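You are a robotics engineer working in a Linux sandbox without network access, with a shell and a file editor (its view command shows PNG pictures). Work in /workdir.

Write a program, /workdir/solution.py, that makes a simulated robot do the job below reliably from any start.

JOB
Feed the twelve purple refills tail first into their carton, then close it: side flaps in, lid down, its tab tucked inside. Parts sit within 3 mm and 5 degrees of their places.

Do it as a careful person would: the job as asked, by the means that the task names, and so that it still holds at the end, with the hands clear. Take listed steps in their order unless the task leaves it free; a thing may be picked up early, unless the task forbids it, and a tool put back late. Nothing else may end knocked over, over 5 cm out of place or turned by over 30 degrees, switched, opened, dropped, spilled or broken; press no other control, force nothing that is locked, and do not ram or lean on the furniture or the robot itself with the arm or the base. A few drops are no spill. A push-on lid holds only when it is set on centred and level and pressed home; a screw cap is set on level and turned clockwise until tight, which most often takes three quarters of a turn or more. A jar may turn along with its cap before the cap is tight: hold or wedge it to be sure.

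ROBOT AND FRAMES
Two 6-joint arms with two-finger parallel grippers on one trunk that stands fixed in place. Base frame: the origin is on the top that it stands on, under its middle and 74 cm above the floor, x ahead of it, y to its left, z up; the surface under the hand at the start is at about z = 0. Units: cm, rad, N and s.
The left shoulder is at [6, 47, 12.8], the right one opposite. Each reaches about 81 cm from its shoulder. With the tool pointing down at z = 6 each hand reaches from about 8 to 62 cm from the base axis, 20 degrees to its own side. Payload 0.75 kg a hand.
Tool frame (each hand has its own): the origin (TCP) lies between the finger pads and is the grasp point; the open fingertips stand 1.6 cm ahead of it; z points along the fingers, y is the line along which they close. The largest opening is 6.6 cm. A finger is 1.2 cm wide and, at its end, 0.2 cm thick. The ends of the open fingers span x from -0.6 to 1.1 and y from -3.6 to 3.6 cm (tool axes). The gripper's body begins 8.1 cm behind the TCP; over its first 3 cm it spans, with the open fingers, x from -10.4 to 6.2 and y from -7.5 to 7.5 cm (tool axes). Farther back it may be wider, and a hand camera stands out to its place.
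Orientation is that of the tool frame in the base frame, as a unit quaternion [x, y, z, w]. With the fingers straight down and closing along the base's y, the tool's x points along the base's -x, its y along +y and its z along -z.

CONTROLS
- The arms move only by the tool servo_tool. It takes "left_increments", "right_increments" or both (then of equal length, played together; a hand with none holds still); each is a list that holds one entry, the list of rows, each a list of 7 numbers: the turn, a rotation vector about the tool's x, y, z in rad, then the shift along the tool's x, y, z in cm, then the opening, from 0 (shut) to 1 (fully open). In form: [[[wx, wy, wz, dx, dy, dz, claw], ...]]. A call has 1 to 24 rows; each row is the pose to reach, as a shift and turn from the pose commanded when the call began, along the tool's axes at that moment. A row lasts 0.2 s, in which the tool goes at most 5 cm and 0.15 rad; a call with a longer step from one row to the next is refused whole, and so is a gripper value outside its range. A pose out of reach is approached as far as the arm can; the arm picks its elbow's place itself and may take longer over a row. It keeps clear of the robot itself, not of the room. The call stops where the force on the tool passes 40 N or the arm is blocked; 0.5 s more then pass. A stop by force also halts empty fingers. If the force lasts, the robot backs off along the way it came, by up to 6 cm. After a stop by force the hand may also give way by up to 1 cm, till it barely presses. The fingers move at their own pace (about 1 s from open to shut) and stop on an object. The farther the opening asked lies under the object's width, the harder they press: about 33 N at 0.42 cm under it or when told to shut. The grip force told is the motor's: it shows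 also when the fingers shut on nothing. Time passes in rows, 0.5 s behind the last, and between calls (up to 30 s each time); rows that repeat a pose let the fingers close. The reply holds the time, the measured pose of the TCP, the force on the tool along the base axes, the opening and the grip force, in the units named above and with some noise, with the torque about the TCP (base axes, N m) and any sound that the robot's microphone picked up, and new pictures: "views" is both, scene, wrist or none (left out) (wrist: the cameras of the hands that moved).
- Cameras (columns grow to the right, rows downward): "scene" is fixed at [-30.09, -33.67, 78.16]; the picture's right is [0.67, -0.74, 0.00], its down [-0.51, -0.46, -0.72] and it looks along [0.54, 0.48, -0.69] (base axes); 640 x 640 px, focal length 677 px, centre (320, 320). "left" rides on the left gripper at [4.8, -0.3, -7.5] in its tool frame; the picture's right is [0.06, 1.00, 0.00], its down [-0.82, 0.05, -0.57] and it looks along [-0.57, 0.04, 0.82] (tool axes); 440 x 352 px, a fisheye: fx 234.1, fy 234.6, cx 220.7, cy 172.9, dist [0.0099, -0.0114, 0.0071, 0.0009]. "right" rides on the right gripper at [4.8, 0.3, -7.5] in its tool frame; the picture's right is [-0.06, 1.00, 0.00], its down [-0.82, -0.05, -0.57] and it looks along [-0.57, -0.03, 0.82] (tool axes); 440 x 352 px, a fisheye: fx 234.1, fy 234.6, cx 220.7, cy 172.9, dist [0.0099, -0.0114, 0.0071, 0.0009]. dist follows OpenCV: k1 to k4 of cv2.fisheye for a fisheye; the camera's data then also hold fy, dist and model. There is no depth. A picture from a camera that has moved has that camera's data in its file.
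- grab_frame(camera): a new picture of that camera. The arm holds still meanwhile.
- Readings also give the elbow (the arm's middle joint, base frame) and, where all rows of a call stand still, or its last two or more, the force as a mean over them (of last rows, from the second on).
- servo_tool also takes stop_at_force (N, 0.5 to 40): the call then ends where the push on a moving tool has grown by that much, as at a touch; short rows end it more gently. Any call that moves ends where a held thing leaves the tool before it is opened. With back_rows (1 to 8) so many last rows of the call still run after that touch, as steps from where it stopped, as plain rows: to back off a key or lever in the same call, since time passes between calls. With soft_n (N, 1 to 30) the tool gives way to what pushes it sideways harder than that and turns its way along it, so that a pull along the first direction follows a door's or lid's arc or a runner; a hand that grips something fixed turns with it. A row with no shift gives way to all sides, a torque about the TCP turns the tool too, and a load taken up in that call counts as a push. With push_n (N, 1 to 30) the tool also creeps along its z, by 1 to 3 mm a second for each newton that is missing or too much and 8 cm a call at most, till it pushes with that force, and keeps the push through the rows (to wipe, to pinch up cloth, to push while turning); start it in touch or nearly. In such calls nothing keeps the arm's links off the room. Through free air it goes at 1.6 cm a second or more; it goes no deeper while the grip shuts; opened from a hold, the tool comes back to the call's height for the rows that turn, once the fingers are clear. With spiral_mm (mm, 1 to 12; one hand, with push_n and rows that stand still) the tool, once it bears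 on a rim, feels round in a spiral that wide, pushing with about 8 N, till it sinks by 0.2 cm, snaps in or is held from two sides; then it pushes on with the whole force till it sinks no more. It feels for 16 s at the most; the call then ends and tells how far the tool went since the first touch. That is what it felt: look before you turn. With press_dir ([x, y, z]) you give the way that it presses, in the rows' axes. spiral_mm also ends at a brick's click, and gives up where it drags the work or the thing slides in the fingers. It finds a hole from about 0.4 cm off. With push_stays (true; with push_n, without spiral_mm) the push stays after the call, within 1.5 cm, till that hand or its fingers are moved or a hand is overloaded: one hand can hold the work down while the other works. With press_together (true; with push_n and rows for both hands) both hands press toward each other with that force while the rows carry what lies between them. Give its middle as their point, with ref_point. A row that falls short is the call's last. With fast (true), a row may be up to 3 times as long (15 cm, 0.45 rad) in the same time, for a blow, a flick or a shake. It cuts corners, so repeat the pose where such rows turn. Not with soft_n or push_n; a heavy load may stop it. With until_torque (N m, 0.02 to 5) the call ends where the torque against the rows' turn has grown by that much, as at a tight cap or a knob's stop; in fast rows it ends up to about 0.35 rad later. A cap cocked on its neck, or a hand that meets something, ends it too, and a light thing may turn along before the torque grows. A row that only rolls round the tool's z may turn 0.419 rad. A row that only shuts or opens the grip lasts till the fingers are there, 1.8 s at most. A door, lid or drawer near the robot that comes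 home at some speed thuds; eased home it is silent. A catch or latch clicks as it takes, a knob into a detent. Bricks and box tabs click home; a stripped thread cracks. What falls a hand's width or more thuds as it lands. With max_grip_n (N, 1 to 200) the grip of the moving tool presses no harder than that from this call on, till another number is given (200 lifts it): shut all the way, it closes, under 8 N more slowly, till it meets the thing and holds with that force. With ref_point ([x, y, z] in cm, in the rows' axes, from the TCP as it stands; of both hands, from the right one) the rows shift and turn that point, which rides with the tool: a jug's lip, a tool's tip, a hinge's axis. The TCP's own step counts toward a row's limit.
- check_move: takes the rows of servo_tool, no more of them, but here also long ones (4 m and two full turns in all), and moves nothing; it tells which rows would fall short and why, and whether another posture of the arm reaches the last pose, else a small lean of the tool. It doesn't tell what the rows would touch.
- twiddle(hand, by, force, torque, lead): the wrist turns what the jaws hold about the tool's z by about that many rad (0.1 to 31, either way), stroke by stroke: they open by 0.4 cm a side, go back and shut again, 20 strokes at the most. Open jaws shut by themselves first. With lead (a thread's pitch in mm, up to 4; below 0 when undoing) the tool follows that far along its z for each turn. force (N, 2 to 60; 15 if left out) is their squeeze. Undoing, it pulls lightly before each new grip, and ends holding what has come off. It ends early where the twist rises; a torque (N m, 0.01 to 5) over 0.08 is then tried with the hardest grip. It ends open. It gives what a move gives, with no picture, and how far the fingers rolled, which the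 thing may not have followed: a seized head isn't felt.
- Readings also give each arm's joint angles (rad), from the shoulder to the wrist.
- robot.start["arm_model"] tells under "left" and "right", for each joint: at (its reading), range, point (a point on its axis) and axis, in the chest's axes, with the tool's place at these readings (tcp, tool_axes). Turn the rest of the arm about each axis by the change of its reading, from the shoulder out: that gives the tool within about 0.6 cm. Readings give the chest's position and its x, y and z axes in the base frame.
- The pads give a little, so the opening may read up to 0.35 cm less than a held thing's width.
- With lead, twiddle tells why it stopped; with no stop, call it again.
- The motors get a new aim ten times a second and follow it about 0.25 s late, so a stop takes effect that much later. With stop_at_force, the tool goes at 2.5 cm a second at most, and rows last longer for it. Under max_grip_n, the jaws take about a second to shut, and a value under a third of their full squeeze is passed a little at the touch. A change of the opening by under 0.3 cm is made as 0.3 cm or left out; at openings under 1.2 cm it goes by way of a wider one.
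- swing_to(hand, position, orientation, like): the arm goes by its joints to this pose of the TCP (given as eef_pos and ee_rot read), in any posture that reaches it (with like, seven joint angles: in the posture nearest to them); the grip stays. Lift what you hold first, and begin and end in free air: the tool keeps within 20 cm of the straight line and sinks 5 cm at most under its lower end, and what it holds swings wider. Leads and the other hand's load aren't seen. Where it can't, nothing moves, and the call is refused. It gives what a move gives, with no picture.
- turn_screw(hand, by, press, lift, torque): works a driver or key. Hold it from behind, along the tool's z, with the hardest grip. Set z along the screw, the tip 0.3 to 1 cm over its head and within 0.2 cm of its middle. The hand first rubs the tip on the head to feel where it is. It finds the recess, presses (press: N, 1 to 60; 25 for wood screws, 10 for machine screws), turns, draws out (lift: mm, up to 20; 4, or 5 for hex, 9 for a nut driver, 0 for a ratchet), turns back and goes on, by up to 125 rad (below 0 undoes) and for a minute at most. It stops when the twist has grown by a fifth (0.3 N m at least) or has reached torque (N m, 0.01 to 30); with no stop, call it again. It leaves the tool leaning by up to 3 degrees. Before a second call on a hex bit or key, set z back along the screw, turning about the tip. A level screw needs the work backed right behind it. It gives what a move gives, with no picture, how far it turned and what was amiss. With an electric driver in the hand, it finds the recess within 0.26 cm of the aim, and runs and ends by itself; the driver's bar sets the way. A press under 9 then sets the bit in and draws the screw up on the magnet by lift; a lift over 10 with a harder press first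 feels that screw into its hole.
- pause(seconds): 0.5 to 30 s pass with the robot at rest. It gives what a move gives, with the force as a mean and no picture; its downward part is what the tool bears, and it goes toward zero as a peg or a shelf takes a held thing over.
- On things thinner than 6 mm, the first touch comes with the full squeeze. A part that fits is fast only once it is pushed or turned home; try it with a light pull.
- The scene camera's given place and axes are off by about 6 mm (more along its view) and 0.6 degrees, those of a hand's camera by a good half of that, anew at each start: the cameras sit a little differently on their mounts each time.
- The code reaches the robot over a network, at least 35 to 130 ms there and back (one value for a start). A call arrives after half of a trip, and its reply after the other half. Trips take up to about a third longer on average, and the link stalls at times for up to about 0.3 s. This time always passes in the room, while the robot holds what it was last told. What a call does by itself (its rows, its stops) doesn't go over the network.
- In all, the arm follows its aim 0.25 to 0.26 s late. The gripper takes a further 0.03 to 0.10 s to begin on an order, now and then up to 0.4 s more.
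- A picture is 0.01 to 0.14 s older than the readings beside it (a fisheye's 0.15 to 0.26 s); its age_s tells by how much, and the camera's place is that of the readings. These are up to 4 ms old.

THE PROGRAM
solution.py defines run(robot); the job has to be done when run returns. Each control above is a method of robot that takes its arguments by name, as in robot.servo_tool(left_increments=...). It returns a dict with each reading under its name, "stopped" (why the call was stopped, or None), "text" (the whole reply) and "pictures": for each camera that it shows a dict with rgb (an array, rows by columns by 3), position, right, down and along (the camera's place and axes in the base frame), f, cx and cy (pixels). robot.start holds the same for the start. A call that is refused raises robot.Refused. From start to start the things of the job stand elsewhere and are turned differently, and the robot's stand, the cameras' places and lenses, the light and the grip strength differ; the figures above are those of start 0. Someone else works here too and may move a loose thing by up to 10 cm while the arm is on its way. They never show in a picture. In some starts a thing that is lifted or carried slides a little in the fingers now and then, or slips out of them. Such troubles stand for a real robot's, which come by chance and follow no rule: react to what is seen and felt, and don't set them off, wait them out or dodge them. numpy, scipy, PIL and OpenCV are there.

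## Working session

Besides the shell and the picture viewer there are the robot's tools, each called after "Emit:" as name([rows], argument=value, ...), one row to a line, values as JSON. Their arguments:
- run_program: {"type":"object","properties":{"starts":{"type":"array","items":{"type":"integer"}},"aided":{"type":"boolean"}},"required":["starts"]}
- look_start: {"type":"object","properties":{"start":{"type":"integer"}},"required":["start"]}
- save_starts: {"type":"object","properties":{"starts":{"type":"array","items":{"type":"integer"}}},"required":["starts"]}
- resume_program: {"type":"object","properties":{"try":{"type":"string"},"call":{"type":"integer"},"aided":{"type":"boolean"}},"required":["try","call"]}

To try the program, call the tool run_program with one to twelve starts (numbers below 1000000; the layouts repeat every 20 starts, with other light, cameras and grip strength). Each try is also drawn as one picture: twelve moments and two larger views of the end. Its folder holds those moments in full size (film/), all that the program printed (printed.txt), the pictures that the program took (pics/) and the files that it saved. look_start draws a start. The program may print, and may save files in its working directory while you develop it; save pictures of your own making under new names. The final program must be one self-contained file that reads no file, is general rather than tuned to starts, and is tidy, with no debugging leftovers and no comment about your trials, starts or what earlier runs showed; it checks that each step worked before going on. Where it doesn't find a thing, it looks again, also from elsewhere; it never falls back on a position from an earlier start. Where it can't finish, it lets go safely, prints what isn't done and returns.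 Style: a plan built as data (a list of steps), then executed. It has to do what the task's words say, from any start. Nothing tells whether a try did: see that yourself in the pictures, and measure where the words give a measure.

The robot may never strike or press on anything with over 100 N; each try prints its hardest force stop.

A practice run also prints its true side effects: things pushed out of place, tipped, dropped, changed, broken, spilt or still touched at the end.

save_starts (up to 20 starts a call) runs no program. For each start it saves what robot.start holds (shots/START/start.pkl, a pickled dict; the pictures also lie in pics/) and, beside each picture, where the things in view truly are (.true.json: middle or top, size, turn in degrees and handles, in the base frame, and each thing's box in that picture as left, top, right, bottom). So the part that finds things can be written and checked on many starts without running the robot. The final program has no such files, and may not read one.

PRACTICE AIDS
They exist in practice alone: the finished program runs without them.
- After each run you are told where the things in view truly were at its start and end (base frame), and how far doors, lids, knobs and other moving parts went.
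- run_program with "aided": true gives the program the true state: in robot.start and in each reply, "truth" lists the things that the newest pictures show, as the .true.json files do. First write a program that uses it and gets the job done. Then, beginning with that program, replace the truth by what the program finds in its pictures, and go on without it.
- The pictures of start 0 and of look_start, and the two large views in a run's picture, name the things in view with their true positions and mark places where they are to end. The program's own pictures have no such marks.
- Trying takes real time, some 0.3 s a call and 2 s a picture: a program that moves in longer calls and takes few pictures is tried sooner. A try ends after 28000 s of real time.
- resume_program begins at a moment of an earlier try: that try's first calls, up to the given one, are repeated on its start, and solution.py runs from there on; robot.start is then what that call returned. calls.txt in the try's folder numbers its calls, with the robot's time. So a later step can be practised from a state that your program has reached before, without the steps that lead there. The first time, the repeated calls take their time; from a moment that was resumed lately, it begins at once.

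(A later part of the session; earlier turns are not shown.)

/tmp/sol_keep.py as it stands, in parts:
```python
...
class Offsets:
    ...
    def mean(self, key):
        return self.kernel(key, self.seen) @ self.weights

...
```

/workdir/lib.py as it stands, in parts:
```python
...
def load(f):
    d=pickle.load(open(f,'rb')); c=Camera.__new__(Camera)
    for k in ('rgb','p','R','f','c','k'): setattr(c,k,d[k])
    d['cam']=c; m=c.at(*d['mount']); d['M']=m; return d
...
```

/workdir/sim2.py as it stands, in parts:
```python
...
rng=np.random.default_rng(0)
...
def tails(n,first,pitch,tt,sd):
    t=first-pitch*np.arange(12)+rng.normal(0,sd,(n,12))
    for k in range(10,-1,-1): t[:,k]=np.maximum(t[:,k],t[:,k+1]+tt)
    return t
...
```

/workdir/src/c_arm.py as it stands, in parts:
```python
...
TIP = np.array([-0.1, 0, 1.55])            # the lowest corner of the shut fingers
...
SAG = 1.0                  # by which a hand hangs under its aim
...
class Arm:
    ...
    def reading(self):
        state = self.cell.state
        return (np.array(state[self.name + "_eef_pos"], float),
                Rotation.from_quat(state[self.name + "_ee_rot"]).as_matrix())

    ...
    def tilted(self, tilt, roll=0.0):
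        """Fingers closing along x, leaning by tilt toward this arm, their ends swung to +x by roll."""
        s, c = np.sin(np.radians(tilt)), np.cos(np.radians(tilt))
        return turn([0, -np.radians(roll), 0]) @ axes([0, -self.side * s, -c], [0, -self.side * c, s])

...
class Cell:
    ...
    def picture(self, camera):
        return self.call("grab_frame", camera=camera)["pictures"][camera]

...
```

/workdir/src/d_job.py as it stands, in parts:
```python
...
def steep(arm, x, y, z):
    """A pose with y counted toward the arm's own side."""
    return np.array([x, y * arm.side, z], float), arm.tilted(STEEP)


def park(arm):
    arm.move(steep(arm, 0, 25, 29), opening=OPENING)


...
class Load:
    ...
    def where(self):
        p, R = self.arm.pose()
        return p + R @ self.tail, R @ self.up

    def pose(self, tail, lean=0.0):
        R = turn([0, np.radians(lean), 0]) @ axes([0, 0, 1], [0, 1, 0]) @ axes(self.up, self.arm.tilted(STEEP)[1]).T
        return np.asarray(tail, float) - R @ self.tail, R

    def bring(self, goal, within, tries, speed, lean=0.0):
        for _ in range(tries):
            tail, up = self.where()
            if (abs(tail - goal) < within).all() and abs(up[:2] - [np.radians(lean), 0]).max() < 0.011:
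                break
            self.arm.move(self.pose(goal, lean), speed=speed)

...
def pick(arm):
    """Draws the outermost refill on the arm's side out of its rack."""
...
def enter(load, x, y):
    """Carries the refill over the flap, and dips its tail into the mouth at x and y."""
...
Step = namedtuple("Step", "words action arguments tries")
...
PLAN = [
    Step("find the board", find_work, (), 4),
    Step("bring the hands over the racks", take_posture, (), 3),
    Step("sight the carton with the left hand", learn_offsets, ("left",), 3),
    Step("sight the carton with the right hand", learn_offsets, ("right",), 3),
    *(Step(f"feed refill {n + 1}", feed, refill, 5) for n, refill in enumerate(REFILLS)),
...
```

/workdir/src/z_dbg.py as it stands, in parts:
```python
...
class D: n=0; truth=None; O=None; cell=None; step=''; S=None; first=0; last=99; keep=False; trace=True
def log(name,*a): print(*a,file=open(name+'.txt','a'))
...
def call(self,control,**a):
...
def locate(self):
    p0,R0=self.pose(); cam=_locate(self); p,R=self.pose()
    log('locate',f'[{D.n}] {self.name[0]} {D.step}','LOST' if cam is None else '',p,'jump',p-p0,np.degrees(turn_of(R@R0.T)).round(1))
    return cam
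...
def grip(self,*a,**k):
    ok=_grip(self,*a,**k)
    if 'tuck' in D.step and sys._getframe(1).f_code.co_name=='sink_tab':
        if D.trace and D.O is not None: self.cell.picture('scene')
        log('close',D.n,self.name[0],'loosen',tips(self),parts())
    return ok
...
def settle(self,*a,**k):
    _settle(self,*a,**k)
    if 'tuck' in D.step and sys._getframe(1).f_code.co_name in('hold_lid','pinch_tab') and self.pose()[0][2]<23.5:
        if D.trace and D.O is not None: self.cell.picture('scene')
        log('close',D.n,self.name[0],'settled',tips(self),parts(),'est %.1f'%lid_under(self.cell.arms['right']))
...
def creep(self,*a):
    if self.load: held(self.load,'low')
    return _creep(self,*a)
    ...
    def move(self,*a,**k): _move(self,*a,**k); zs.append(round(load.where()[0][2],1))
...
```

```bash
cd /workdir && python3 fc.py steps runs/090_start1021 runs/090_start1384 runs/075_start1021 runs/076_start1021 && python3 fc.py err runs/090_start1021 runs/090_start1384 runs/075_start1021 runs/076_start1021 runs/072_start1021 runs/059_start1021
```

```text
090_start1021
  1 t+0+0 1.7L2/3+0
  2 t-0+1 1.8L1/3+0 1.4R3/4-1
  3 t+0+1 1.8L1/2-1 1.6R3/3+0 1.0R2/4+0
  4 t+0-1 1.9L3/2-1 1.6R1/3-1 1.2R0/3+1 0.9L1/3+7
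  5 t+0-1 1.9L3/2-1 1.6R1/3-1 1.2R0/3+1 0.9L1/3+7 0.5L2/3+6
  6 t+0-1 1.9L3/2-1 1.6R1/3-1 1.2R0/3+1 1.0L1/3+6 0.5L2/3+5 0.3R1/3-9
  7 t-0+0 1.8L3/2-4 1.7R2/2-1 1.2R1/2+5 1.1L2/3+5 0.5R1/3-9 0.4L2/3-4 0.0R2/3-5
  8 t-0+0 1.8L3/2-4 1.7R2/2-2 1.2R1/2+5 1.1L2/3+5 0.5R1/3-9 0.4L2/3-4 0.0R2/3-5 -0.4L-1/4+6
  9 t-0-1 1.8L3/2-3 1.6R2/2-1 1.1L2/3+5 1.1R1/2+7 0.4L3/3-5 0.4R1/3-7 -0.1R2/3+0 -0.3L0/3+7 -0.7L2/4+9
  10 t-0+0 1.8L2/2-3 1.7R3/2-2 1.1L2/3+6 1.1R2/2+6 0.5R2/3-7 0.4L2/3-5 -0.1R3/3+0 -0.3L-1/3+7 -0.7L1/4+7 -1.0R2/4-10
  11 t-0+0 1.8L2/2-3 1.6R3/2-1 1.1L1/3+6 1.1R2/2+6 0.5R2/3-7 0.4L2/3-5 -0.1R3/3+0 -0.3L-1/3+7 -0.7L1/3+3 -1.0R2/3-9 -1.4R3/3-6
  12 t-0+0 1.8L3/2-3 1.6R2/2+0 1.1L2/3+7 1.1R1/2+7 0.5R2/3-5 0.4L3/3-2 0.0R2/3+0 -0.2L0/3+7 -0.7R1/4-11 -1.0L3/3-1 -1.3R2/4+0 -1.6L2/4+0
090_start1384
  1 t+0+0 1.7L1/3-1
  2 t+0+1 1.8L0/3-1 1.4R2/4+0
  3 t+0+1 1.9L0/2-3 1.6R2/2+0 1.0R1/4+0
  4 t+0-1 1.9L2/2-3 1.6R1/2+0 1.2R-1/2+2 0.9L2/3+8
  5 t+0-1 1.9L2/2-3 1.6R1/2+0 1.2R-1/2+2 1.0L2/3+7 0.5L2/3+8
  6 t+0-1 1.9L2/1-4 1.6R1/2+1 1.1R-1/2+7 1.0L3/2+6 0.5L2/2-1 0.3R0/2-3
  7 t-0+0 1.8L2/1-4 1.6R1/2+0 1.1R0/2+7 1.0L2/2+6 0.5L2/2-1 0.3R1/2-4 -0.3R2/3-7
  8 t-0+0 1.8L2/1-5 1.6R1/2+0 1.1R0/2+7 1.0L2/2+6 0.5L2/2-1 0.3R1/2-4 -0.2R2/3-3 -0.4L1/4+14
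  9 t-0+0 1.9L2/1-5 1.6R1/2+1 1.1L3/2+6 1.1R0/2+8 0.5L2/2-2 0.3R1/2-4 -0.2L2/2+11 -0.2R2/2+0 -0.8L2/2+2
  10 t-0+0 1.8L2/1-5 1.6R1/2+0 1.1L3/2+7 1.1R0/2+8 0.5L2/2-2 0.3R1/2-4 -0.2L2/3+11 -0.2R2/2+1 -0.8L2/2+2 -1.0R-1/4-14
  11 t-0+0 1.8L2/1-7 1.6R2/2+0 1.1L2/2+5 1.1R0/2+8 0.5L2/2-4 0.4R1/3-5 -0.2L1/3+10 -0.2R3/3+0 -0.7L2/3+0 -0.9R0/3-11 -1.4R2/3-9
  12 t-0+1 1.8L1/1-6 1.7R3/2+4 1.1L2/2-1 1.1R2/2+14 0.6L2/2-5 0.4R2/3-3 -0.1L1/3+9 -0.1R3/3+0 -0.8L2/3-4 -0.8R1/3-8 -1.3R3/3-1 -1.5L0/4+8
075_start1021
  1 t-0+0 1.7L0/2+0
  2 t-0+0 1.8L0/2+0 1.4R0/2+0
  3 t-0+1 1.8L-1/2+0 1.5R1/2+0 1.0R3/2-3
  4 t-0-1 1.9L0/2+0 1.5R0/2-1 1.1R2/2+0 0.8L2/3+4
  5 t-0+0 1.8L0/2-2 1.5R0/2-3 0.9L2/4+5 0.8R2/3+5 0.4L2/4+2
  6 t-0+0 1.5R0/2-3 0.9L2/3+5 0.8R2/3+5 0.5L2/3+1 0.1R2/4-1
  7 t-0+0 1.5R0/2-4 0.9R3/3+3 0.4L1/3-2 0.2R2/3-3 -0.2R3/3-2
  8 t-0+0 1.8L0/2-2 1.5R0/2-3 0.9L2/3+5 0.9R2/3+4 0.4L2/3-1 0.2R2/3-2 -0.2R2/3-2 -0.6L1/3+1
  9 t-0+0 1.8L0/2-3 1.5R0/2-3 0.9L3/3+3 0.9R2/2+2 0.4L2/3-2 0.2R2/3-2 -0.3L2/4+6 -0.3R2/4+3 -0.8L3/4+1
  10 t-0+1 1.5R1/2-3 0.9R3/2+2 0.4L1/3-2 0.3R3/3-2 -0.3L1/4+6 -0.3R3/3+3 -0.8L2/4+1 -1.1R3/4+0
  11 t-0+1 1.5R1/2-3 0.9R3/2+2 0.2R3/3-2 -0.3L1/4+7 -0.3R3/3+4 -0.9L2/4-1 -1.0R3/4-7 -1.8R3/2-1
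  12 t-0-1 1.8L0/1-5 1.5R0/2-2 1.0L3/2+3 1.0R2/2+2 0.3L3/2-11 0.3R2/2-2 -0.2R2/2+2 -0.3L3/2+2 -0.9R1/2-7 -1.0L3/2-5 -1.5R2/2+5 -1.6L3/3+0
076_start1021
090_start1021 t-0+0  dx +17  -3 +12 +12  +7 +17 +33 +13  -2 +28 +33  +3 | dy 0 1 2 1 0 1 1 3 0 2 1 1 | tw -3 0 7 7 -2 -5 0 7 -1 -11 0 0 | lean 222333333444 | worst 0.36 11.7
090_start1384 t-0+1  dx +17  +7 +12 +12 +27  +7 +23 +23 +18 +18 +33 +13 | dy 2 0 1 1 1 1 0 2 1 2 0 3 | tw -6 4 14 -1 -5 -3 0 9 -4 -8 -1 8 | lean 122223333334 | worst 0.35 14.1
075_start1021 t-0-1  dx +17 -13  +2  +2  -3  -3 +13  +3  -2  +8 +13  +3 | dy 3 3 1 0 0 1 1 0 0 2 1 0 | tw -5 -2 2 3 -11 -2 2 2 -5 -7 5 0 | lean 122222222223 | worst 0.37 11.2
076_start1021 t+0+0  dx +17 -13  -8 -18 -23 -23  -7 -27 -22 -22 -17 -37 | dy 3 2 0 1 1 0 1 1 1 0 1 0 | tw -3 -3 1 0 -6 -3 -5 -3 -6 -8 0 15 | lean 000000000000 | worst 0.37 0.0
072_start1021 t-0+0  dx +27  +7 +12 +12 +17  +7 +13 +13 +28 +18 +23  +3 | dy 1 1 0 1 1 1 0 1 3 0 1 2 | tw -1 0 3 1 -3 -3 6 3 -8 -3 6 0 | lean 122222233333 | worst 0.43 8.5
059_start1021 t-0+0  dx +27  +7 +12 +32 +37  +7  +3 +23 +28  -2 -17 +33 | dy 1 1 0 1 3 3 0 2 2 0 0 1 | tw -2 -16 0 -4 -1 -1 -2 -3 3 5 -1 -1 | lean 000000000000 | worst 0.50 0.0
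```

View /workdir/start0/pics/000_scene.png

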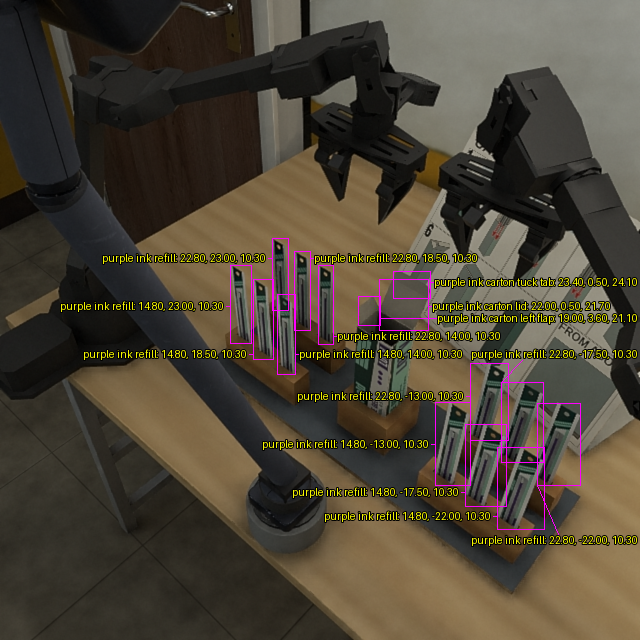

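```bash
cd /workdir && python3 fc.py steps runs/057_start1021 runs/096_start1021 runs/097_start1384 runs/119_start1021 | awk 'NR%13==1 || NR%13==3|| NR%13==5 || NR%13==7 || NR%13==9 || NR%13==0' && for r in 057_start1021 096_start1021 097_start1384; do grep -A3 '^REFILLS' runs/$r/solution.py | tail -4; cat runs/$r/release.txt | cut -c13- | tr '\n' ';'; echo; done; cat runs/119_start1021/ob.txt | grep -v held | cut -c1-150
```

```text
057_start1021
  2 t+0+0 1.8L2/3+0 1.6R2/3-4
  4 t+0+0 1.9L3/2+0 1.7R2/3-2 1.4L2/3+2 1.1R2/4-6
  6 t+0+0 1.7R2/2+1 1.4L3/3-1 1.2R2/3-2 0.8L3/3+0 0.1R2|0-1
  8 t+0+0 2.0L2/2-1 1.7R3/2+1 1.4L2/3-1 1.2R3/3-2 0.9L2/3+0 0.7R3/4-1 0.4L1/4+0 0.1R2/5-6
  12 t-0+0 1.7R2/2-1 1.4L3/3-2 1.2R2/3-2 0.9L3/3-1 0.7R2/4-2 0.4L2/4+0 0.2R2/5-3 -0.2L1/5+3 -0.5R2/5-4 -0.8L1/5+3 -1.9R3|0-4
096_start1021
  2 t-0+1 1.8R3/2+0 -1.5L0/5+0
  4 t-0+0 1.9R3/1+4 1.6L1/1-3 1.2R3/3+0 -1.5L0/5+0
  6 t-0+0 1.9R2/1+4 1.6L1/1-3 1.3R2/3+0 1.0L3/3-1 0.7R2/3-4 -1.6L1/4+0
  8 t-0+0 1.9R3/1+4 1.6L1/1-3 1.3R3/2+0 1.0L3/3-1 0.8R2/3-2 0.4L2/3-1 0.2R2/3-1 -2.1L0|0+3
  12 t-0+0 2.0R3|0+11 1.7L2|0-6 1.5R3/1+0 1.2L3/1-1 1.0R3/2+0 0.7L3/2+0 0.5R3/2+0 0.2L3/3+0 -0.3L1/3-8 -0.5R0/3-1 -0.9L2/3-1 -1.1R2/4-4
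097_start1384
  2 t-0+0 -1.5R2/4+5 -1.6L3/4+0
  4 t-0+1 -0.6R3/1+0 -1.4L2/3+0 -1.6R3/3+0 -1.9L2/2+1
  6 t-0+1 -0.5R3/5+0 -0.8L2/5+0 -1.1R3/4+0 -1.4L2/3+0 -1.6R4/3+0 -1.9L2/2+1
  8 t-0+1 0.1R3/6+0 -0.3L1/4-2 -0.5R3/4-3 -0.9L2/4+0 -1.1R3/4-1 -1.4L2/3+0 -1.6R4/3+0 -1.9L2/2+0
  12 t+0+0 1.9R3/1+1 1.8L2/2+1 1.4R3/3+1 1.1L2/3+0 0.9R3/4+1 0.6L2/4+0 0.4R3/5+0 0.1L2/5+0 -0.1R3/5+0 -0.4L2/5+0 -0.6R2/6-4 -0.9L1/6+4
119_start1021
  2 t+0+1 1.9R3/3+0 0.1L1/13+3
  4 t+0+1 2.0R3/1+3 1.8L2/2+1 1.4L1/2+0 0.8R1|0-1
  6 t+0+1 2.0R3/1+2 1.8L2/2+1 1.4L1/2+0 1.1R1/2-1 0.7L1/2+2 0.2R3/1-2
  8 t+0+1 2.0R3/1+2 1.8L2/2+1 1.4L1/2-1 1.1R1/2-1 0.8L1/2+2 0.4R3/2-1 0.1L2/2+0 -0.1R2/3-4
  12 t-0+0 1.9R3/1+2 1.7L2/1+0 1.3L2/1-5 1.0R1/1+1 0.7L2/1-2 0.4R3/2+0 0.1L2/2+0 -0.2R2/2+0 -0.5L2/2+0 -0.7R3/3+0 -1.1L1/4-1 -1.3R2/4-3
REFILLS = [(("left", "right", "right", "left")[n % 4], min(-0.2, 0.22 - 0.17 * n),
            min(1.0, 1.15 - 0.59 * (n // 2) - 0.2 * (n % 2)), 5.6 if n < 4 else 5.1) for n in range(12)]

PLAN = [
1 l [ 1.43 -1.27  4.54] [1.55 0.53];2 r [1.25 1.18 4.25] [ 1.34 -0.17];3 l [ 0.97 -1.27  3.55] [-0.01  0.31];4 r [0.76 1.22 3.67] [ 0.32 -0.24];5 l [ 0.43 -1.29  3.39] [-0.05  0.46];6 r [0.17 1.28 3.43] [ 0.1  -0.15];7 l [-0.25 -1.28  3.22] [0.07 0.21];8 r [-0.46  1.21  3.32] [-0.15  0.03];9 l [-0.85 -1.23  3.33] [0.09 0.41];10 r [-1.06  1.17  3.17] [-0.05 -0.05];11 l [-1.47 -1.2   3.58] [ 0.02 -0.12];12 r [-1.71  1.18  3.55] [ 0.2  -0.13];
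REFILLS = [(("left", "right", "right", "left")[n % 4], min(-0.2, 0.22 - 0.17 * n),
            min(1.0, 1.15 - 0.59 * (n // 2) - 0.2 * (n % 2)), 5.6 if n < 4 else 5.1) for n in range(12)]

PLAN = [
1 l [ 1.6  -1.23  3.11] [0.57 0.17];2 r [1.55 1.2  3.16] [ 1.01 -0.03];3 l [ 1.   -1.15  3.29] [ 1.35 -0.08];4 r [0.9  1.25 3.26] [ 1.83 -0.08];5 l [ 0.34 -1.22  3.12] [2.1  0.12];6 r [0.34 1.2  3.26] [2.26 0.01];7 l [-0.25 -1.2   3.25] [ 2.2  -0.13];8 r [-0.36  1.25  3.24] [ 2.36 -0.  ];9 l [-0.95 -1.17  3.23] [ 2.24 -0.12];10 r [-0.95  1.19  3.29] [ 2.33 -0.06];11 l [-1.52 -1.15  3.18] [ 2.14 -0.13];12 r [-1.6   1.18  3.22] [2.2  0.02];
REFILLS = [(("left", "right", "right", "left")[n % 4], min(-0.2, 0.22 - 0.17 * n),
            min(1.0, 1.15 - 0.59 * (n // 2) - 0.2 * (n % 2)), 5.6 if n < 4 else 5.1) for n in range(12)]

PLAN = [
1 l [-1.01 -1.24  3.37] [-1.92  0.2 ];2 r [-0.84  1.19  3.53] [-2.07 -0.27];3 l [-0.43 -1.21  3.17] [-2.05  0.08];4 r [-0.25  1.25  3.49] [-1.77 -0.13];5 l [ 0.28 -1.2   3.33] [-1.93 -0.13];6 r [0.49 1.23 3.32] [-1.86 -0.07];7 l [ 0.87 -1.17  3.21] [-2.16 -0.2 ];8 r [1.09 1.23 3.26] [-2.05 -0.08];9 l [ 1.53 -1.23  3.37] [-2.11 -0.12];10 r [1.68 1.16 3.35] [-1.82  0.04];11 r [-1.48  1.2   3.29] [ 1.96 -0.  ];12 l [-1.69 -1.23  3.44] [1.8  0.22];
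61 1 c-1-1 -0.2:3/13 | 
94 2 c-0+1 0.1:1/13 | 1.9:3/3
123 3 c-0-1 1.8:3/2 1.3:3/2 | 1.9:2/1
157 4 c-0+1 1.8:2/2 1.4:1/2 | 2.0:3/1 0.8:1
188 5 c-0-1 1.8:3/2 1.4:3/2 0.8:3/3 | 2.0:2/1 1.1:-1/2
216 6 c-0+1 1.8:2/2 1.4:1/2 0.7:1/2 | 2.0:3/1 1.1:1/2 0.2:3/1
245 7 c-0-1 1.8:3/2 1.4:3/2 0.7:3/2 -0.3:3 | 2.0:2/1 1.1:0/2 0.4:1/2
273 8 c-0+1 1.8:2/2 1.4:1/2 0.8:1/2 0.1:2/2 | 2.0:3/1 1.1:1/2 0.4:3/2 -0.1:2/3
302 9 c-0+0 1.8:3/2 1.4:2/2 0.8:2/2 0.2:3/3 -0.4:2/4 | 1.9:3/1 1.0:0/2 0.4:2/2 -0.1:1/3
332 10 c-1+1 1.8:2/1 1.3:2/1 0.7:1/1 0.2:2/2 -0.5:2/2 | 1.9:3/1 1.0:1/1 0.4:3/2 -0.1:2/2 -1.1:3
364 11 c-1+0 1.8:3/1 1.3:3/1 0.7:2/1 0.2:3/2 -0.4:3/2 -1.6:3 | 1.9:3/1 1.0:0/1 0.4:2/2 -0.2:1/2 -0.8:2/2
392 12 c-1+0 1.7:2/1 1.3:2/1 0.7:2/1 0.1:2/2 -0.5:2/2 -1.1:1/4 | 1.9:3/1 1.0:1/1 0.4:3/2 -0.2:2/2 -0.7:3/3 -1.3:2/4
```

```bash
cd /workdir && ls -t runs/119_start1021/*fill.pkl | head -20; ls *.py; cat src/a_geo.py | sed -n 1,126p
```

```text
runs/119_start1021/0401_l_fill.pkl
runs/119_start1021/0397_l_fill.pkl
runs/119_start1021/0392_r_fill.pkl
runs/119_start1021/0364_l_fill.pkl
runs/119_start1021/0332_r_fill.pkl
runs/119_start1021/0302_l_fill.pkl
runs/119_start1021/0273_r_fill.pkl
runs/119_start1021/0245_l_fill.pkl
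runs/119_start1021/0216_r_fill.pkl
runs/119_start1021/0188_l_fill.pkl
runs/119_start1021/0157_r_fill.pkl
runs/119_start1021/0123_l_fill.pkl
runs/119_start1021/0094_r_fill.pkl
runs/119_start1021/0061_l_fill.pkl
ba.py
cy.py
dump.py
fc.py
final_v1.py
final_v2.py
fl.py
fs.py
ft.py
fu.py
hs.py
ik.py
lib.py
mont.py
ob2.py
obs.py
ov.py
pv.py
score.py
show.py
sim1.py
sim2.py
solution.py
sw.py
sx.py
sy.py
t1.py
t10.py
t11.py
t12.py
t13.py
t14.py
t15.py
t16.py
t17.py
t18.py
t19.py
t2.py
t20.py
t21.py
t22.py
t23.py
t24.py
t25.py
t26.py
t27.py
t28.py
t29.py
t3.py
t30.py
t31.py
t32.py
t33.py
t34.py
t35.py
t36.py
t37.py
t38.py
t39.py
t4.py
t40.py
t41.py
t42.py
t43.py
t44.py
t45.py
t46.py
t47.py
t48.py
t49.py
t5.py
t50.py
t51.py
t52.py
t53.py
t54.py
t55.py
t6.py
t7.py
t8.py
t9.py
tl.py
tv.py
"""Feeds twelve refills into their carton and closes it.

All poses are given in the frame of the work board: its origin is on the table under the carton,
x points to the lid's hinge, y along the racks, z up. Lengths are in cm.
"""
import copy
from collections import namedtuple
from contextlib import suppress

import cv2
import numpy as np
from scipy.linalg import block_diag
from scipy.ndimage import map_coordinates
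from scipy.spatial.distance import cdist
from scipy.spatial.transform import Rotation

# ---------------------------------------------------------------- geometry


def unit(v):
    return np.asarray(v, float) / np.linalg.norm(v)


def turn(rotvec):
    return cv2.Rodrigues(np.asarray(rotvec, float))[0]


def turn_of(R):
    return Rotation.from_matrix(R).as_rotvec()


def axes(z, x):
    z = unit(z)
    x = unit(np.asarray(x, float) - z * np.dot(x, z))
    return np.stack([x, np.cross(z, x), z], 1)


class Camera:
    """A pinhole or fisheye camera at position p with axes R (right, down, along)."""

    def __init__(self, picture):
        self.rgb = picture["rgb"]
        self.p = np.array(picture["position"], float)
        self.R = axes(picture["along"], picture["right"])
        self.f = np.array([picture["f"], picture.get("fy", picture["f"])], float)
        self.c = np.array([picture["cx"], picture["cy"]], float)
        self.k = np.array(picture["dist"], float) if picture.get("model") == "fisheye" else None

    def at(self, p, R):
        other = copy.copy(self)
        other.p, other.R = p, R
        return other

    def nudged(self, step):
        return self.at(self.p + step[:3], turn(step[3:]) @ self.R)

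    def _bulge(self, angle):
        return np.polyval([*self.k[::-1], 1], angle * angle)

    def project(self, points):
        q = (np.asarray(points, float) - self.p) @ self.R
        if self.k is None:
            return q[..., :2] / q[..., 2:] * self.f + self.c
        r = np.linalg.norm(q[..., :2], axis=-1, keepdims=True) + 1e-12
        angle = np.arctan2(r, q[..., 2:])
        return q[..., :2] / r * angle * self._bulge(angle) * self.f + self.c

    def rays(self, pixels):
        m = (np.asarray(pixels, float) - self.c) / self.f
        if self.k is None:
            d = np.concatenate([m, np.ones_like(m[..., :1])], -1)
        else:
            r = np.linalg.norm(m, axis=-1, keepdims=True) + 1e-12
            angle = r
            for _ in range(5):
                angle = r / self._bulge(angle)
            d = np.concatenate([m / r * np.sin(angle), np.cos(angle)], -1)
        return d @ self.R.T / np.linalg.norm(d, axis=-1, keepdims=True)

    def normals(self, points, tangents):
        """Pixels of points on edges, the edges' normals there, and their pixels per cm."""
        uv = self.project(points)
        t = (self.project(points + 0.02 * tangents) - uv) / 0.02
        scale = np.linalg.norm(t, axis=1) + 1e-9
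        return uv, np.stack([-t[:, 1], t[:, 0]], 1) / scale[:, None], scale

    def slopes(self, points, normals):
        """How far points move along their normals in the picture as the camera is nudged."""
        uv = self.project(points)
        return np.stack([((self.nudged(e * 1e-4).project(points) - uv) * normals).sum(1) / 1e-4
                         for e in np.eye(6)], 1)


def sample(image, uv):
    return map_coordinates(image, [uv[..., 1], uv[..., 0]], order=1, mode="nearest")


def blurred(image, sigma=0.7):
    return cv2.GaussianBlur(image.astype(np.float32), (0, 0), sigma)


def warmth(rgb):
    """Red less blue: high on wood, low on the mat."""
    image = blurred(rgb)
    return image[..., 0] - image[..., 2]


def steepest_rise(image, uv, normals, reach):
    """Offset along each normal of the steepest rise of the image, and its height."""
    s = np.arange(-reach - 1, reach + 1.01, 0.5)
    profile = sample(image, uv[:, None] + s[None, :, None] * normals[:, None])
    rise, s = profile[:, 4:] - profile[:, :-4], s[2:-2]
    j = np.clip((rise * (1 - 0.3 * (s / reach) ** 2)).argmax(1), 1, len(s) - 2)
    a, b, c = (rise[np.arange(len(j)), j + i] for i in (-1, 0, 1))
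    return s[j] + 0.5 * np.clip(0.5 * (a - c) / np.minimum(a - 2 * b + c, -1e-6), -1, 1), b


def robust_step(slopes, offsets, scale, stiffness, strain):
    """The step that explains the offsets, outliers aside, against a prior already off by strain."""
    step = np.zeros(slopes.shape[1])
    for _ in range(8):
        w = 1 / (1 + ((offsets - slopes @ step) / scale) ** 2)
        step = np.linalg.solve(slopes.T @ (slopes * w[:, None]) + stiffness,
                               slopes.T @ (w * offsets) - stiffness @ strain)
    return step, offsets - slopes @ step
```

```bash
cd /workdir && cat sim2.py; cat st.sh mk.sh; ls runs/119_start1021 | grep state; sed -n 1,50p src/b_board.py
```

```text
import numpy as np,sys
rng=np.random.default_rng(0)
L=18.;H=16.;G=981*1.5/L
def project(h,half,wall):
    n=h.shape[1]; off=half*np.arange(n); g=h+off        # g must not rise with the index
    c=np.concatenate([np.zeros((len(g),1)),np.cumsum(g,1)],1)
    i,j=np.arange(n)[:,None],np.arange(n)[None,:]
    M=np.where(j>=i,(c[:,None,1:]-c[:,:-1,None])/np.maximum(j-i+1,1),-9)
    A=np.maximum.accumulate(M[:,:,::-1],2)[:,:,::-1]; A=np.where(j>=i,A,9).min(1)
    return np.clip(A,-wall+off[-1],wall)-off
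def settle(h,v,t,half,wall,alpha,tc,lift,T=2.0,dt=0.004):
    for _ in range(int(T/dt)):
        th=(h-t)/H; a=G*H*(th-alpha*np.clip((th+2*tc*v/H)/lift,-1,1))
        v=v+a*dt; n=project(h+v*dt,half,wall); v=(n-h)/dt; h=n
    return h
def tails(n,first,pitch,tt,sd):
    t=first-pitch*np.arange(12)+rng.normal(0,sd,(n,12))
    for k in range(10,-1,-1): t[:,k]=np.maximum(t[:,k],t[:,k+1]+tt)
    return t
def trial(first,pitch,half,tc,vs,n=40,sd=.06,wall=2.07,alpha=1.25):
    t=np.tile(tails(n,first,pitch,half,sd),(len(vs),1)); h=np.tile(wall-half*np.arange(12),(len(t),1)).astype(float)
    v=-np.repeat(vs,n)[:,None]*np.ones(12)
    h=settle(h,v,t,half,wall,np.radians(alpha),tc,np.radians(.3))
    d=(h-t); up=abs(d).max(1)<.2
    return up.reshape(-1,n).mean(1),(~up&(d.mean(1)>0)).reshape(-1,n).mean(1)
if __name__=='__main__':
  vs=np.array([0,1,2,3,4,5,6,7,8,9,10,12.])
  print(' '*26,*('%4g'%v for v in vs))
  for first,pitch in((1.76,.326),(1.7,.32)):
    for half in (.26,.29):
      for tc in (.005,.02):
        u,b=trial(first,pitch,half,tc,vs)
        print(first,pitch,'t',half,'tc %.3f'%tc,*('%4d'%(100*x) for x in u),flush=True)
#!/bin/sh
# st.sh run stepnumber -> src/s_state.py ; prints the call number
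f=$(ls /workdir/runs/$1/state_$2_*.txt); echo $f
sed 's/^STATE [0-9]* /D.S=/' $f > /workdir/src/s_state.py
#!/bin/sh
cd /workdir/src; cat "$@" > ../solution.py
state_16_393.txt
state_4_27.txt

# ---------------------------------------------------------------- the work board

RIM, HALF_X = 20.1, 2.27                   # the carton's mouth
LID, TAB = 4.1, 1.3                        # lengths from the creases
LENGTH = 18.0                              # of a refill
RACK, SLOT_FOOT = 6.02, 1.3                # a rack's top, and the floor of its slots
SLOTS = [(x, side * y) for y in (22.5, 18.0, 13.5) for x in (-4.0, 4.0) for side in (1, -1)]

# The mat, the carton's holder and the four racks, as pairs of opposite corners.
BLOCKS = np.array([((-8.37, -26.86, 0.829), (8.37, 26.86, 0.83)),
                   ((-3.83, -4.22, 0.83), (3.83, 4.22, 6.97))]
                  + [((x - 1.62, y - 7.21, 0.83), (x + 1.62, y + 7.21, RACK))
                     for x in (-4, 4) for y in (-18, 18)])
CARTON = [((-2.5, -2.85, 6), (2.5, 2.85, 20.2)), ((-2.1, -3.7, 20), (2.3, 3.7, 22)),
          ((2, -2.8, 20), (3.4, 2.8, 22.5)), ((3, -2.8, 21.5), (5.3, 2.8, 25))]
EDGE_NOISE = 1.5                           # px, allowing for errors that neighbours share
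EDGE_BIAS = 0.48                           # px by which wood bleeds into the mat


def block_edges(step):
    """Points along all edges of the blocks, their directions and their blocks' numbers."""
    rows = []
    for i, (low, high) in enumerate(BLOCKS):
        for a in range(3):
            u, v = (a + 1) % 3, (a + 2) % 3
            n = max(1, int((high[a] - low[a]) / step))
            for pu in (low[u], high[u]):
                for pv in (low[v], high[v]):
                    part = np.zeros((n, 7))
                    part[:, a] = low[a] + (high[a] - low[a]) * (np.arange(n) + 0.5) / n
                    part[:, u], part[:, v], part[:, 3 + a], part[:, 6] = pu, pv, 1, i
                    rows.append(part)
    rows = np.concatenate(rows)
    return rows[:, :3], rows[:, 3:6], rows[:, 6].astype(int)


EDGES = block_edges(0.6)


def first_hit(origin, rays, boxes):
    """The number of the box that each ray meets first (-1: none), and the distance."""
    d = np.where(abs(rays) < 1e-9, 1e-9, rays)[:, None, :]
    a, b = (boxes[None, :, 0] - origin) / d, (boxes[None, :, 1] - origin) / d
    near, far = np.minimum(a, b).max(-1), np.maximum(a, b).min(-1)
    t = np.where((near < far) & (near > 0), near, 1e3)
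    return np.where(t.min(1) < 1e3, t.argmin(1), -1), t.min(1)


def solids(slots):
```

```bash
cd /workdir && cat > sim3.py <<'E'
import numpy as np,sys
from sim2 import tails,rng,G,H,L
AL=np.radians(1.25); LIFT=np.radians(.3)
def project(h,half,wall):
    off=half*np.arange(12); g=h+off
    c=np.concatenate([np.zeros((len(g),1)),np.cumsum(g,1)],1)
    i,j=np.arange(12)[:,None],np.arange(12)[None,:]
    M=np.where(j>=i,(c[:,None,1:]-c[:,:-1,None])/np.maximum(j-i+1,1),-9)
    A=np.maximum.accumulate(M[:,:,::-1],2)[:,:,::-1]; A=np.where(j>=i,A,9).min(1)
    return np.clip(A,-wall+off[-1],wall)-off
def play(h,v,t,half,tc,phi,base,dt=.005,wall=2.04):
    # phi: tilt in cm at head height (steps,n); base: slide
    pa=np.diff(phi,2,axis=0,prepend=phi[:1],append=phi[-1:])/dt**2; ba=np.diff(base,2,axis=0,prepend=base[:1],append=base[-1:])/dt**2
    for k in range(len(phi)):
        th=(h-t)/H; a=G*H*(th-AL*np.clip((th+2*tc*v/H)/LIFT,-1,1))+(G*phi[k]-pa[k]-1.5*H/L*ba[k])[:,None]
        v=v+a*dt; n=project(h+v*dt,half,wall); v=(n-h)/dt; h=n
    return h,v
def pulse(a,speed,dwell,T,dt=.005):
    s=np.arange(0,T,dt)[:,None]-.02; up=abs(a)/speed
    return np.sign(a)*np.clip(np.minimum(s,2*up+dwell-s)*speed,0,abs(a))
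def ramp(a,speed,T,dt=.005):
    s=np.arange(0,T,dt)[:,None]-.02
    return np.sign(a)*np.clip(s*speed,0,abs(a))
def start(n,half,first=1.77,pitch=.322):
    t=tails(n,first,pitch,half,.05)+rng.normal(0,.04,(n,1)); return t,np.tile(2.04-half*np.arange(12),(n,1)).astype(float),np.zeros((n,12))
def ok(h,t): return abs(h-t).max(1)<.15
if __name__=='__main__':
    n=30; mode=sys.argv[1]; half=float(sys.argv[2]); tc=float(sys.argv[3])
    if mode=='slide': P=[(a,s) for a in (.15,.22,.3) for s in (1.5,3,6)]
    else: P=[(a,s,d) for a in (.15,.22,.3,.38) for s,d in ((3,0),(3,.15),(3,.4),(1.5,0))]
    A=np.repeat(np.array(P),n,0); t,h,v=start(len(A),half); out=[]
    for k in range(8):
        sg=(-1)**k
        if mode=='slide': b=ramp(sg*A[:,0],A[:,1],1.8); h,v=play(h,v,t,half,tc,0*b,b)
        else: p=pulse(-sg*A[:,0],A[:,1],A[:,2],2.0); h,v=play(h,v,t,half,tc,p,0*p)
        out.append((abs(h-t).max(1)<.3).reshape(-1,n).mean(1))
    print(mode,half,tc)
    for p,o in zip(P,np.array(out).T): print(' ',p,*('%3d'%(100*x) for x in o))
E
nproc; for m in slide tilt; do for tc in .005 .02; do (OMP_NUM_THREADS=1 python3 sim3.py $m .275 $tc > /tmp/s_$m$tc.txt &) ; done; done; sleep 45; cat /tmp/s_*.txt
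```

```text
2
slide 0.275 0.005
  (0.15, 1.5)   6  76  83  83  83  83  83  83
  (0.15, 3)  23  23  23  23  23  23  23  23
  (0.15, 6)  43  46  46  46  46  46  46  46
  (0.22, 1.5)  33  90  83  83  86  83  86  80
  (0.22, 3)  73  70  73  70  73  70  73  70
  (0.22, 6)  83  86  80  80  80  80  80  80
  (0.3, 1.5)  63  30  20  30  23  30  20  30
  (0.3, 3)  96  53  43  33  26  23  26  20
  (0.3, 6) 100  50  20  13  10   3   3   0
slide 0.275 0.02
  (0.15, 1.5)  13  83  83  83  83  83  83  83
  (0.15, 3)  13 100 100 100 100 100 100 100
  (0.15, 6)   6   6   6   6   6   6   6   6
  (0.22, 1.5)  33  93  93  93  93  93  93  93
  (0.22, 3)  43 100 100 100 100 100 100 100
  (0.22, 6)  36  36  36  36  36  36  36  36
  (0.3, 1.5)  56  93  93  93  93  93  93  93
  (0.3, 3)  86 100 100 100 100 100 100 100
  (0.3, 6)  83  83  83  83  83  83  83  83
tilt 0.275 0.005
  (0.15, 3, 0)   6  30  33  33  33  33  33  33
  (0.15, 3, 0.15)   0   0   0   0   0   0   0   0
  (0.15, 3, 0.4)  70  20  70  20  70  20  70  20
  (0.15, 1.5, 0)  83  10  76  13  80  13  76  13
  (0.22, 3, 0)   0   0   0   0   0   0   0   0
  (0.22, 3, 0.15)  60  53  50  50  53  53  50  50
  (0.22, 3, 0.4)  60  26  60  26  60  26  60  26
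  (0.22, 1.5, 0)  53  46  53  46  53  46  53  46
  (0.3, 3, 0)   0   0   0   0   0   0   0   0
  (0.3, 3, 0.15)  40  53  40  53  40  53  40  53
  (0.3, 3, 0.4)  43  46  43  46  43  46  43  46
  (0.3, 1.5, 0)   0   0   0   0   0   0   0   0
  (0.38, 3, 0)   0   3   0   3   0   3   0   3
  (0.38, 3, 0.15)  56  40  56  40  56  40  56  40
  (0.38, 3, 0.4)  63  36  63  36  63  36  63  36
  (0.38, 1.5, 0)  23  33  23  33  23  33  23  33
tilt 0.275 0.02
  (0.15, 3, 0) 100 100 100 100 100 100 100 100
  (0.15, 3, 0.15)   0   0   0   0   0   0   0   0
  (0.15, 3, 0.4) 100 100 100 100 100 100 100 100
  (0.15, 1.5, 0) 100  40  73  40  73  40  73  40
  (0.22, 3, 0) 100  96  96  96  96  96  96  96
  (0.22, 3, 0.15)   0   0   0   0   0   0   0   0
  (0.22, 3, 0.4) 100 100 100 100 100 100 100 100
  (0.22, 1.5, 0) 100   3  96   3  96   3  96   3
  (0.3, 3, 0)  40  56  40  56  40  56  40  56
  (0.3, 3, 0.15) 100 100 100 100 100 100 100 100
  (0.3, 3, 0.4) 100 100 100 100 100 100 100 100
  (0.3, 1.5, 0)  26  60  26  60  26  60  26  60
  (0.38, 3, 0)   0   0   0   0   0   0   0   0
  (0.38, 3, 0.15) 100 100 100 100 100 100 100 100
  (0.38, 3, 0.4) 100 100 100 100 100 100 100 100
  (0.38, 1.5, 0)  23  20  23  20  23  20  23  20
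```

```bash
cd /workdir && cat > src/y_lean.py <<'E'

def rods():
    T=[(*(np.array(t['centre'])-D.O),t['tilt'],(t['yaw']+90)%180-90) for t in D.truth if t['name']=='purple ink refill']
    return sorted([r for r in T if abs(r[1])<4],key=lambda r:-r[0])
def pivot():
    for t in D.truth:
        if t['name'].endswith('lid'): return 'c%+.0f%+.0f'%tuple(10*(np.array(t['pivot'])-D.O-[2.1,0,0])[:2])
    return 'c?'
def leans():
    S=rods()
    return pivot()+' '+' '.join('%.1f'%r[0] for r in S)+' lean '+''.join('%d'%min(9,abs(90-r[3])) for r in S)+' y '+''.join('%d'%max(0,round(abs(r[1])*10-10)) for r in S)+' tw '+''.join('%d'%min(9,abs(r[4])) for r in S)
E
cat > src/e85.py <<'E'
def peek(cell,tag,wait=1.5):
    cell.call('pause',seconds=wait); cell.picture('right'); log('ob',D.n,tag,leans())
def shove(cell,attempt):
    left,right=cell.arms.values()
    right.move(steep(right,0,8,28),steep(right,-.5,2,27),opening=5.3); peek(cell,'begin')
    R=left.tilted(35)
    at=lambda x,y,z:(np.array([x,y,z])-R@TIP,R)
    left.move(at(-5.6,9,22),at(-5.6,6,12),opening=0); left.locate()
    left.move(at(-5.3,3.6,5.7),speed=1); left.locate(); left.settle(at(-5.0,3.6,5.7)); peek(cell,'near')
    for k in range(14):
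        p,Rr=left.aim; was=left.reading()[0]
        left.play([(p+[.3,0,0],Rr,left.slack)]*2)
        peek(cell,'push %d moved %s tip %s F %s'%(k,left.reading()[0]-was,(left.pose()[0]+R@TIP)[0].round(2),cell.state['left_wrist_force']),1)
        if abs(cell.state['left_wrist_force'][0])>30: break
PLAN[16:]=[Step('shove',shove,(),1)]
E
./st.sh 119_start1021 16 && ./mk.sh a_geo.py b_board.py c_arm.py d_job.py z_dbg.py y_lean.py s_state.py e85.py
```

```text
/workdir/runs/119_start1021/state_16_393.txt
```

Emit:
resume_program(try="119_start1021", call=393, aided=true)

```text
start 1021: the program ran to its end; ended at 570 s after 54 calls; force stops 0; side effects: refill board is still touched; picture: runs/121_start1021/film.png
truly, at the start (base frame, cm): purple ink refill middle [14.8, 14.0, 10.3], turned 180.0 degrees; purple ink refill middle [22.8, 14.0, 10.3], turned 180.0 degrees; purple ink refill middle [14.8, 18.5, 10.3], turned 180.0 degrees; purple ink refill middle [22.8, 18.5, 10.3], turned 180.0 degrees; purple ink refill middle [14.8, 23.0, 10.3], turned 180.0 degrees; purple ink refill middle [22.8, 23.0, 10.3], turned 180.0 degrees; purple ink refill middle [14.8, -13.0, 10.3], turned 180.0 degrees; purple ink refill middle [22.8, -13.0, 10.3], turned 180.0 degrees; purple ink refill middle [14.8, -17.5, 10.3], turned 180.0 degrees; purple ink refill middle [22.8, -17.5, 10.3], turned 180.0 degrees; purple ink refill middle [14.8, -22.0, 10.3], turned 180.0 degrees; purple ink refill middle [22.8, -22.0, 10.3], turned 180.0 degrees; purple ink carton tuck tab middle [23.4, 0.5, 24.1], turned to 12.0 degrees (shut 100.0, open 0.0); purple ink carton lid middle [22.0, 0.5, 21.7], turned to 122.0 degrees (shut 0.0, open 150.0); purple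 ink carton left flap middle [19.0, 3.6, 21.1], turned to 112.0 degrees (shut 0.0, open 140.0); purple ink carton right flap middle [19.0, -2.7, 21.0], turned to 118.0 degrees (shut 0.0, open 140.0)
truly, at the end (base frame, cm): purple ink refill middle [20.1, -1.0, 10.5], turned 179.0 degrees; purple ink refill middle [19.5, -1.0, 10.5], turned 178.0 degrees; purple ink refill middle [21.1, -1.0, 10.5], turned 177.0 degrees; purple ink refill middle [20.6, -1.0, 10.5], turned 178.0 degrees; purple ink refill middle [22.2, -1.1, 10.5], turned 178.0 degrees; purple ink refill middle [21.7, -1.1, 10.5], turned 173.0 degrees; purple ink refill middle [19.9, 1.5, 10.5], turned 177.0 degrees; purple ink refill middle [19.3, 1.4, 10.5], turned 175.0 degrees; purple ink refill middle [20.9, 1.5, 10.5], turned 178.0 degrees; purple ink refill middle [20.4, 1.4, 10.5], turned 178.0 degrees; purple ink refill middle [22.4, 1.4, 10.5], turned -178.0 degrees; purple ink refill middle [21.5, 1.3, 10.5], turned 180.0 degrees; purple ink carton right flap middle [20.4, -2.9, 21.0], turned to 118.1 degrees (shut 0.0, open 140.0); purple ink refill carton middle [20.4, 0.2, 10.7], turned -92.0 degrees; purple ink carton tuck tab middle [25.2, 0.0, 24.0], turned to 12.0 degrees (shut 100.0, open 0.0); purple ink carton lid middle [23.7, 0.1, 21.6], turned to 125.0 degrees (shut 0.0, open 150.0)
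truly, parts that move: purple ink carton tuck tab turns from 100 (shut) to 0 (open) degrees: 12 at the start, 12 to 12 on the way, 12 at the end; purple ink carton lid turns from 0 (shut) to 150 (open) degrees: 122 at the start, 121.9 to 128.2 on the way, 125 at the end; purple ink carton left flap turns from 0 (shut) to 140 (open) degrees: 112 at the start, 112 to 112.1 on the way, 112.1 at the end; purple ink carton right flap turns from 0 (shut) to 140 (open) degrees: 118 at the start, 118 to 118.1 on the way, 118.1 at the end
Done: twelve refills are in the carton, and it is closed.
lid 125 rig 118.1 tuc 12 [ 3.6 -0.3]
```

```bash
cd /workdir && cat runs/121_start1021/ob.txt
```

```text
396 begin c-1+0 1.9 1.7 1.3 1.0 0.7 0.4 0.1 -0.2 -0.5 -0.7 -1.1 -1.3 lean 111112222344 y 322123222312 tw 205120000013
405 near c-1+0 1.9 1.7 1.3 1.0 0.7 0.4 0.1 -0.2 -0.5 -0.7 -1.1 -1.3 lean 111112222344 y 322123222312 tw 205120000013
408 push 0 moved [-0.05 -0.03 -0.01] tip -4.58 F [-1.1, 0.4, 2.5] c-1+0 1.9 1.7 1.3 1.0 0.7 0.4 0.1 -0.2 -0.5 -0.7 -1.1 -1.3 lean 111112222344 y 322123222312 tw 205120000013
411 push 1 moved [ 0.26  0.11 -0.13] tip -4.32 F [-2.8, 3.6, 1.0] c-1+0 1.9 1.7 1.3 1.0 0.7 0.4 0.1 -0.2 -0.5 -0.7 -1.1 -1.3 lean 111112222344 y 322123222312 tw 205120000013
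414 push 2 moved [ 0.06  0.03 -0.04] tip -4.25 F [-2.9, 6.5, 1.9] c-1+0 1.9 1.7 1.3 1.0 0.7 0.4 0.1 -0.2 -0.5 -0.7 -1.1 -1.3 lean 111112222344 y 322123222312 tw 305120000013
417 push 3 moved [ 0.01  0.02 -0.01] tip -4.23 F [-5.0, 5.4, 1.0] c-1+0 1.9 1.7 1.3 1.0 0.7 0.4 0.1 -0.1 -0.5 -0.7 -1.0 -1.3 lean 111112222344 y 322123222312 tw 305120000013
420 push 4 moved [ 0.01  0.01 -0.01] tip -4.22 F [-5.2, 6.0, 2.1] c-1+0 1.9 1.7 1.3 1.0 0.7 0.4 0.2 -0.1 -0.5 -0.7 -1.0 -1.3 lean 111112222344 y 322123222312 tw 305120000013
423 push 5 moved [ 0.01  0.02 -0.01] tip -4.2 F [-6.9, 6.5, 1.7] c-1+0 1.9 1.7 1.3 1.0 0.7 0.4 0.2 -0.1 -0.4 -0.7 -1.0 -1.3 lean 111112222344 y 322123222312 tw 305120000013
426 push 6 moved [ 0.02 -0.01  0.01] tip -4.18 F [-7.5, 8.7, 2.8] c-1+0 1.9 1.8 1.3 1.0 0.7 0.4 0.2 -0.1 -0.4 -0.6 -1.0 -1.2 lean 011112222344 y 322123222312 tw 305120000013
429 push 7 moved [ 0.28 -0.03  0.04] tip -3.9 F [-8.1, 8.3, 3.6] c+2+0 2.2 2.0 1.5 1.3 0.9 0.7 0.4 0.2 -0.1 -0.3 -0.7 -0.9 lean 011112223345 y 233032313321 tw 315120100113
432 push 8 moved [0.68 0.06 0.02] tip -3.21 F [-5.6, 6.1, 2.5] c+8-1 2.8 2.6 2.1 1.9 1.5 1.3 1.0 0.8 0.5 0.3 -0.1 -0.3 lean 011112233345 y 243032313221 tw 226031111224
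435 push 9 moved [0.02 0.01 0.  ] tip -3.19 F [-6.5, 7.2, 4.5] c+8-1 2.8 2.6 2.1 1.9 1.5 1.4 1.0 0.8 0.5 0.3 -0.1 -0.3 lean 011112233445 y 143032313231 tw 226031221224
438 push 10 moved [ 0.1  -0.04 -0.01] tip -3.07 F [-7.9, 6.7, 4.3] c+9-2 2.9 2.7 2.2 2.1 1.7 1.5 1.2 1.0 0.6 0.5 0.1 -0.1 lean 011112233445 y 144041404230 tw 227031221224
441 push 11 moved [ 0.48 -0.01  0.  ] tip -2.58 F [-7.0, 7.9, 4.3] c+13-3 3.4 3.1 2.7 2.5 2.1 1.9 1.6 1.4 1.1 0.9 0.5 0.3 lean 011112233445 y 055051504140 tw 227032221325
444 push 12 moved [ 0.16 -0.03  0.01] tip -2.43 F [-8.6, 7.7, 4.0] c+15-3 3.5 3.3 2.8 2.6 2.2 2.1 1.7 1.5 1.2 1.0 0.6 0.4 lean 011122233455 y 065050505040 tw 227032221325
447 push 13 moved [ 0.06 -0.01  0.02] tip -2.35 F [-9.0, 8.2, 4.3] c+15-3 3.6 3.4 2.9 2.7 2.3 2.1 1.8 1.6 1.3 1.1 0.7 0.5 lean 011122233455 y 066050505050 tw 227032221325
```

```bash
cd /workdir && cat > src/e86.py <<'E'
GRASP=19.0
def peek(cell,tag,wait=.5):
    r=cell.call('pause',seconds=wait); cell.picture('left'); cell.picture('right'); log('ob',D.n,tag,leans(),[round(r[2],1) for r in rods()],cell.state['left_wrist_force'])
def home(cell,attempt):
    arm,right=cell.arms.values()
    for x in (.33,-.98):
        pick(arm); load=arm.load
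        enter(load,x,-.9)
        arm.move(load.pose([x,-1.1,14]),load.pose([x,-1.25,6]),load.pose([x,-1.25,3]),speed=1)
        right.move(steep(right,0,12,30),steep(right,-.5,7,31))
        arm.locate(); load.bring([x,-1.27,2.2],[.1,.1,.3],5,.4); arm.creep(load.tail,[x,-1.27]); peek(cell,'low')
        for k in range(9):
            p,R=arm.aim; arm.play([(p-[0,0,.5],R,arm.slack)]*2); peek(cell,'down %d tail %s'%(k,load.where()[0]))
            if cell.state['left_wrist_force'][2]>22: break
        arm.load=None
        p,R=arm.reading(); arm.play([(p+[0,0,SAG],R,arm.slack)]*3); peek(cell,'eased')
        arm.grip(.7); peek(cell,'open')
        p,R=arm.pose(); arm.move((p+[1.0,0,0],R),speed=.3); peek(cell,'nudged')
        p,R=arm.pose(); arm.move((p+[0,0,4],R),speed=.6); peek(cell,'off')
        park(right); arm.move(steep(arm,0,12,27))
PLAN[4:]=[Step('home',home,(),1)]
E
./st.sh 119_start1021 4 && ./mk.sh a_geo.py b_board.py c_arm.py d_job.py z_dbg.py y_lean.py s_state.py e86.py
```

```text
/workdir/runs/119_start1021/state_4_27.txt
```

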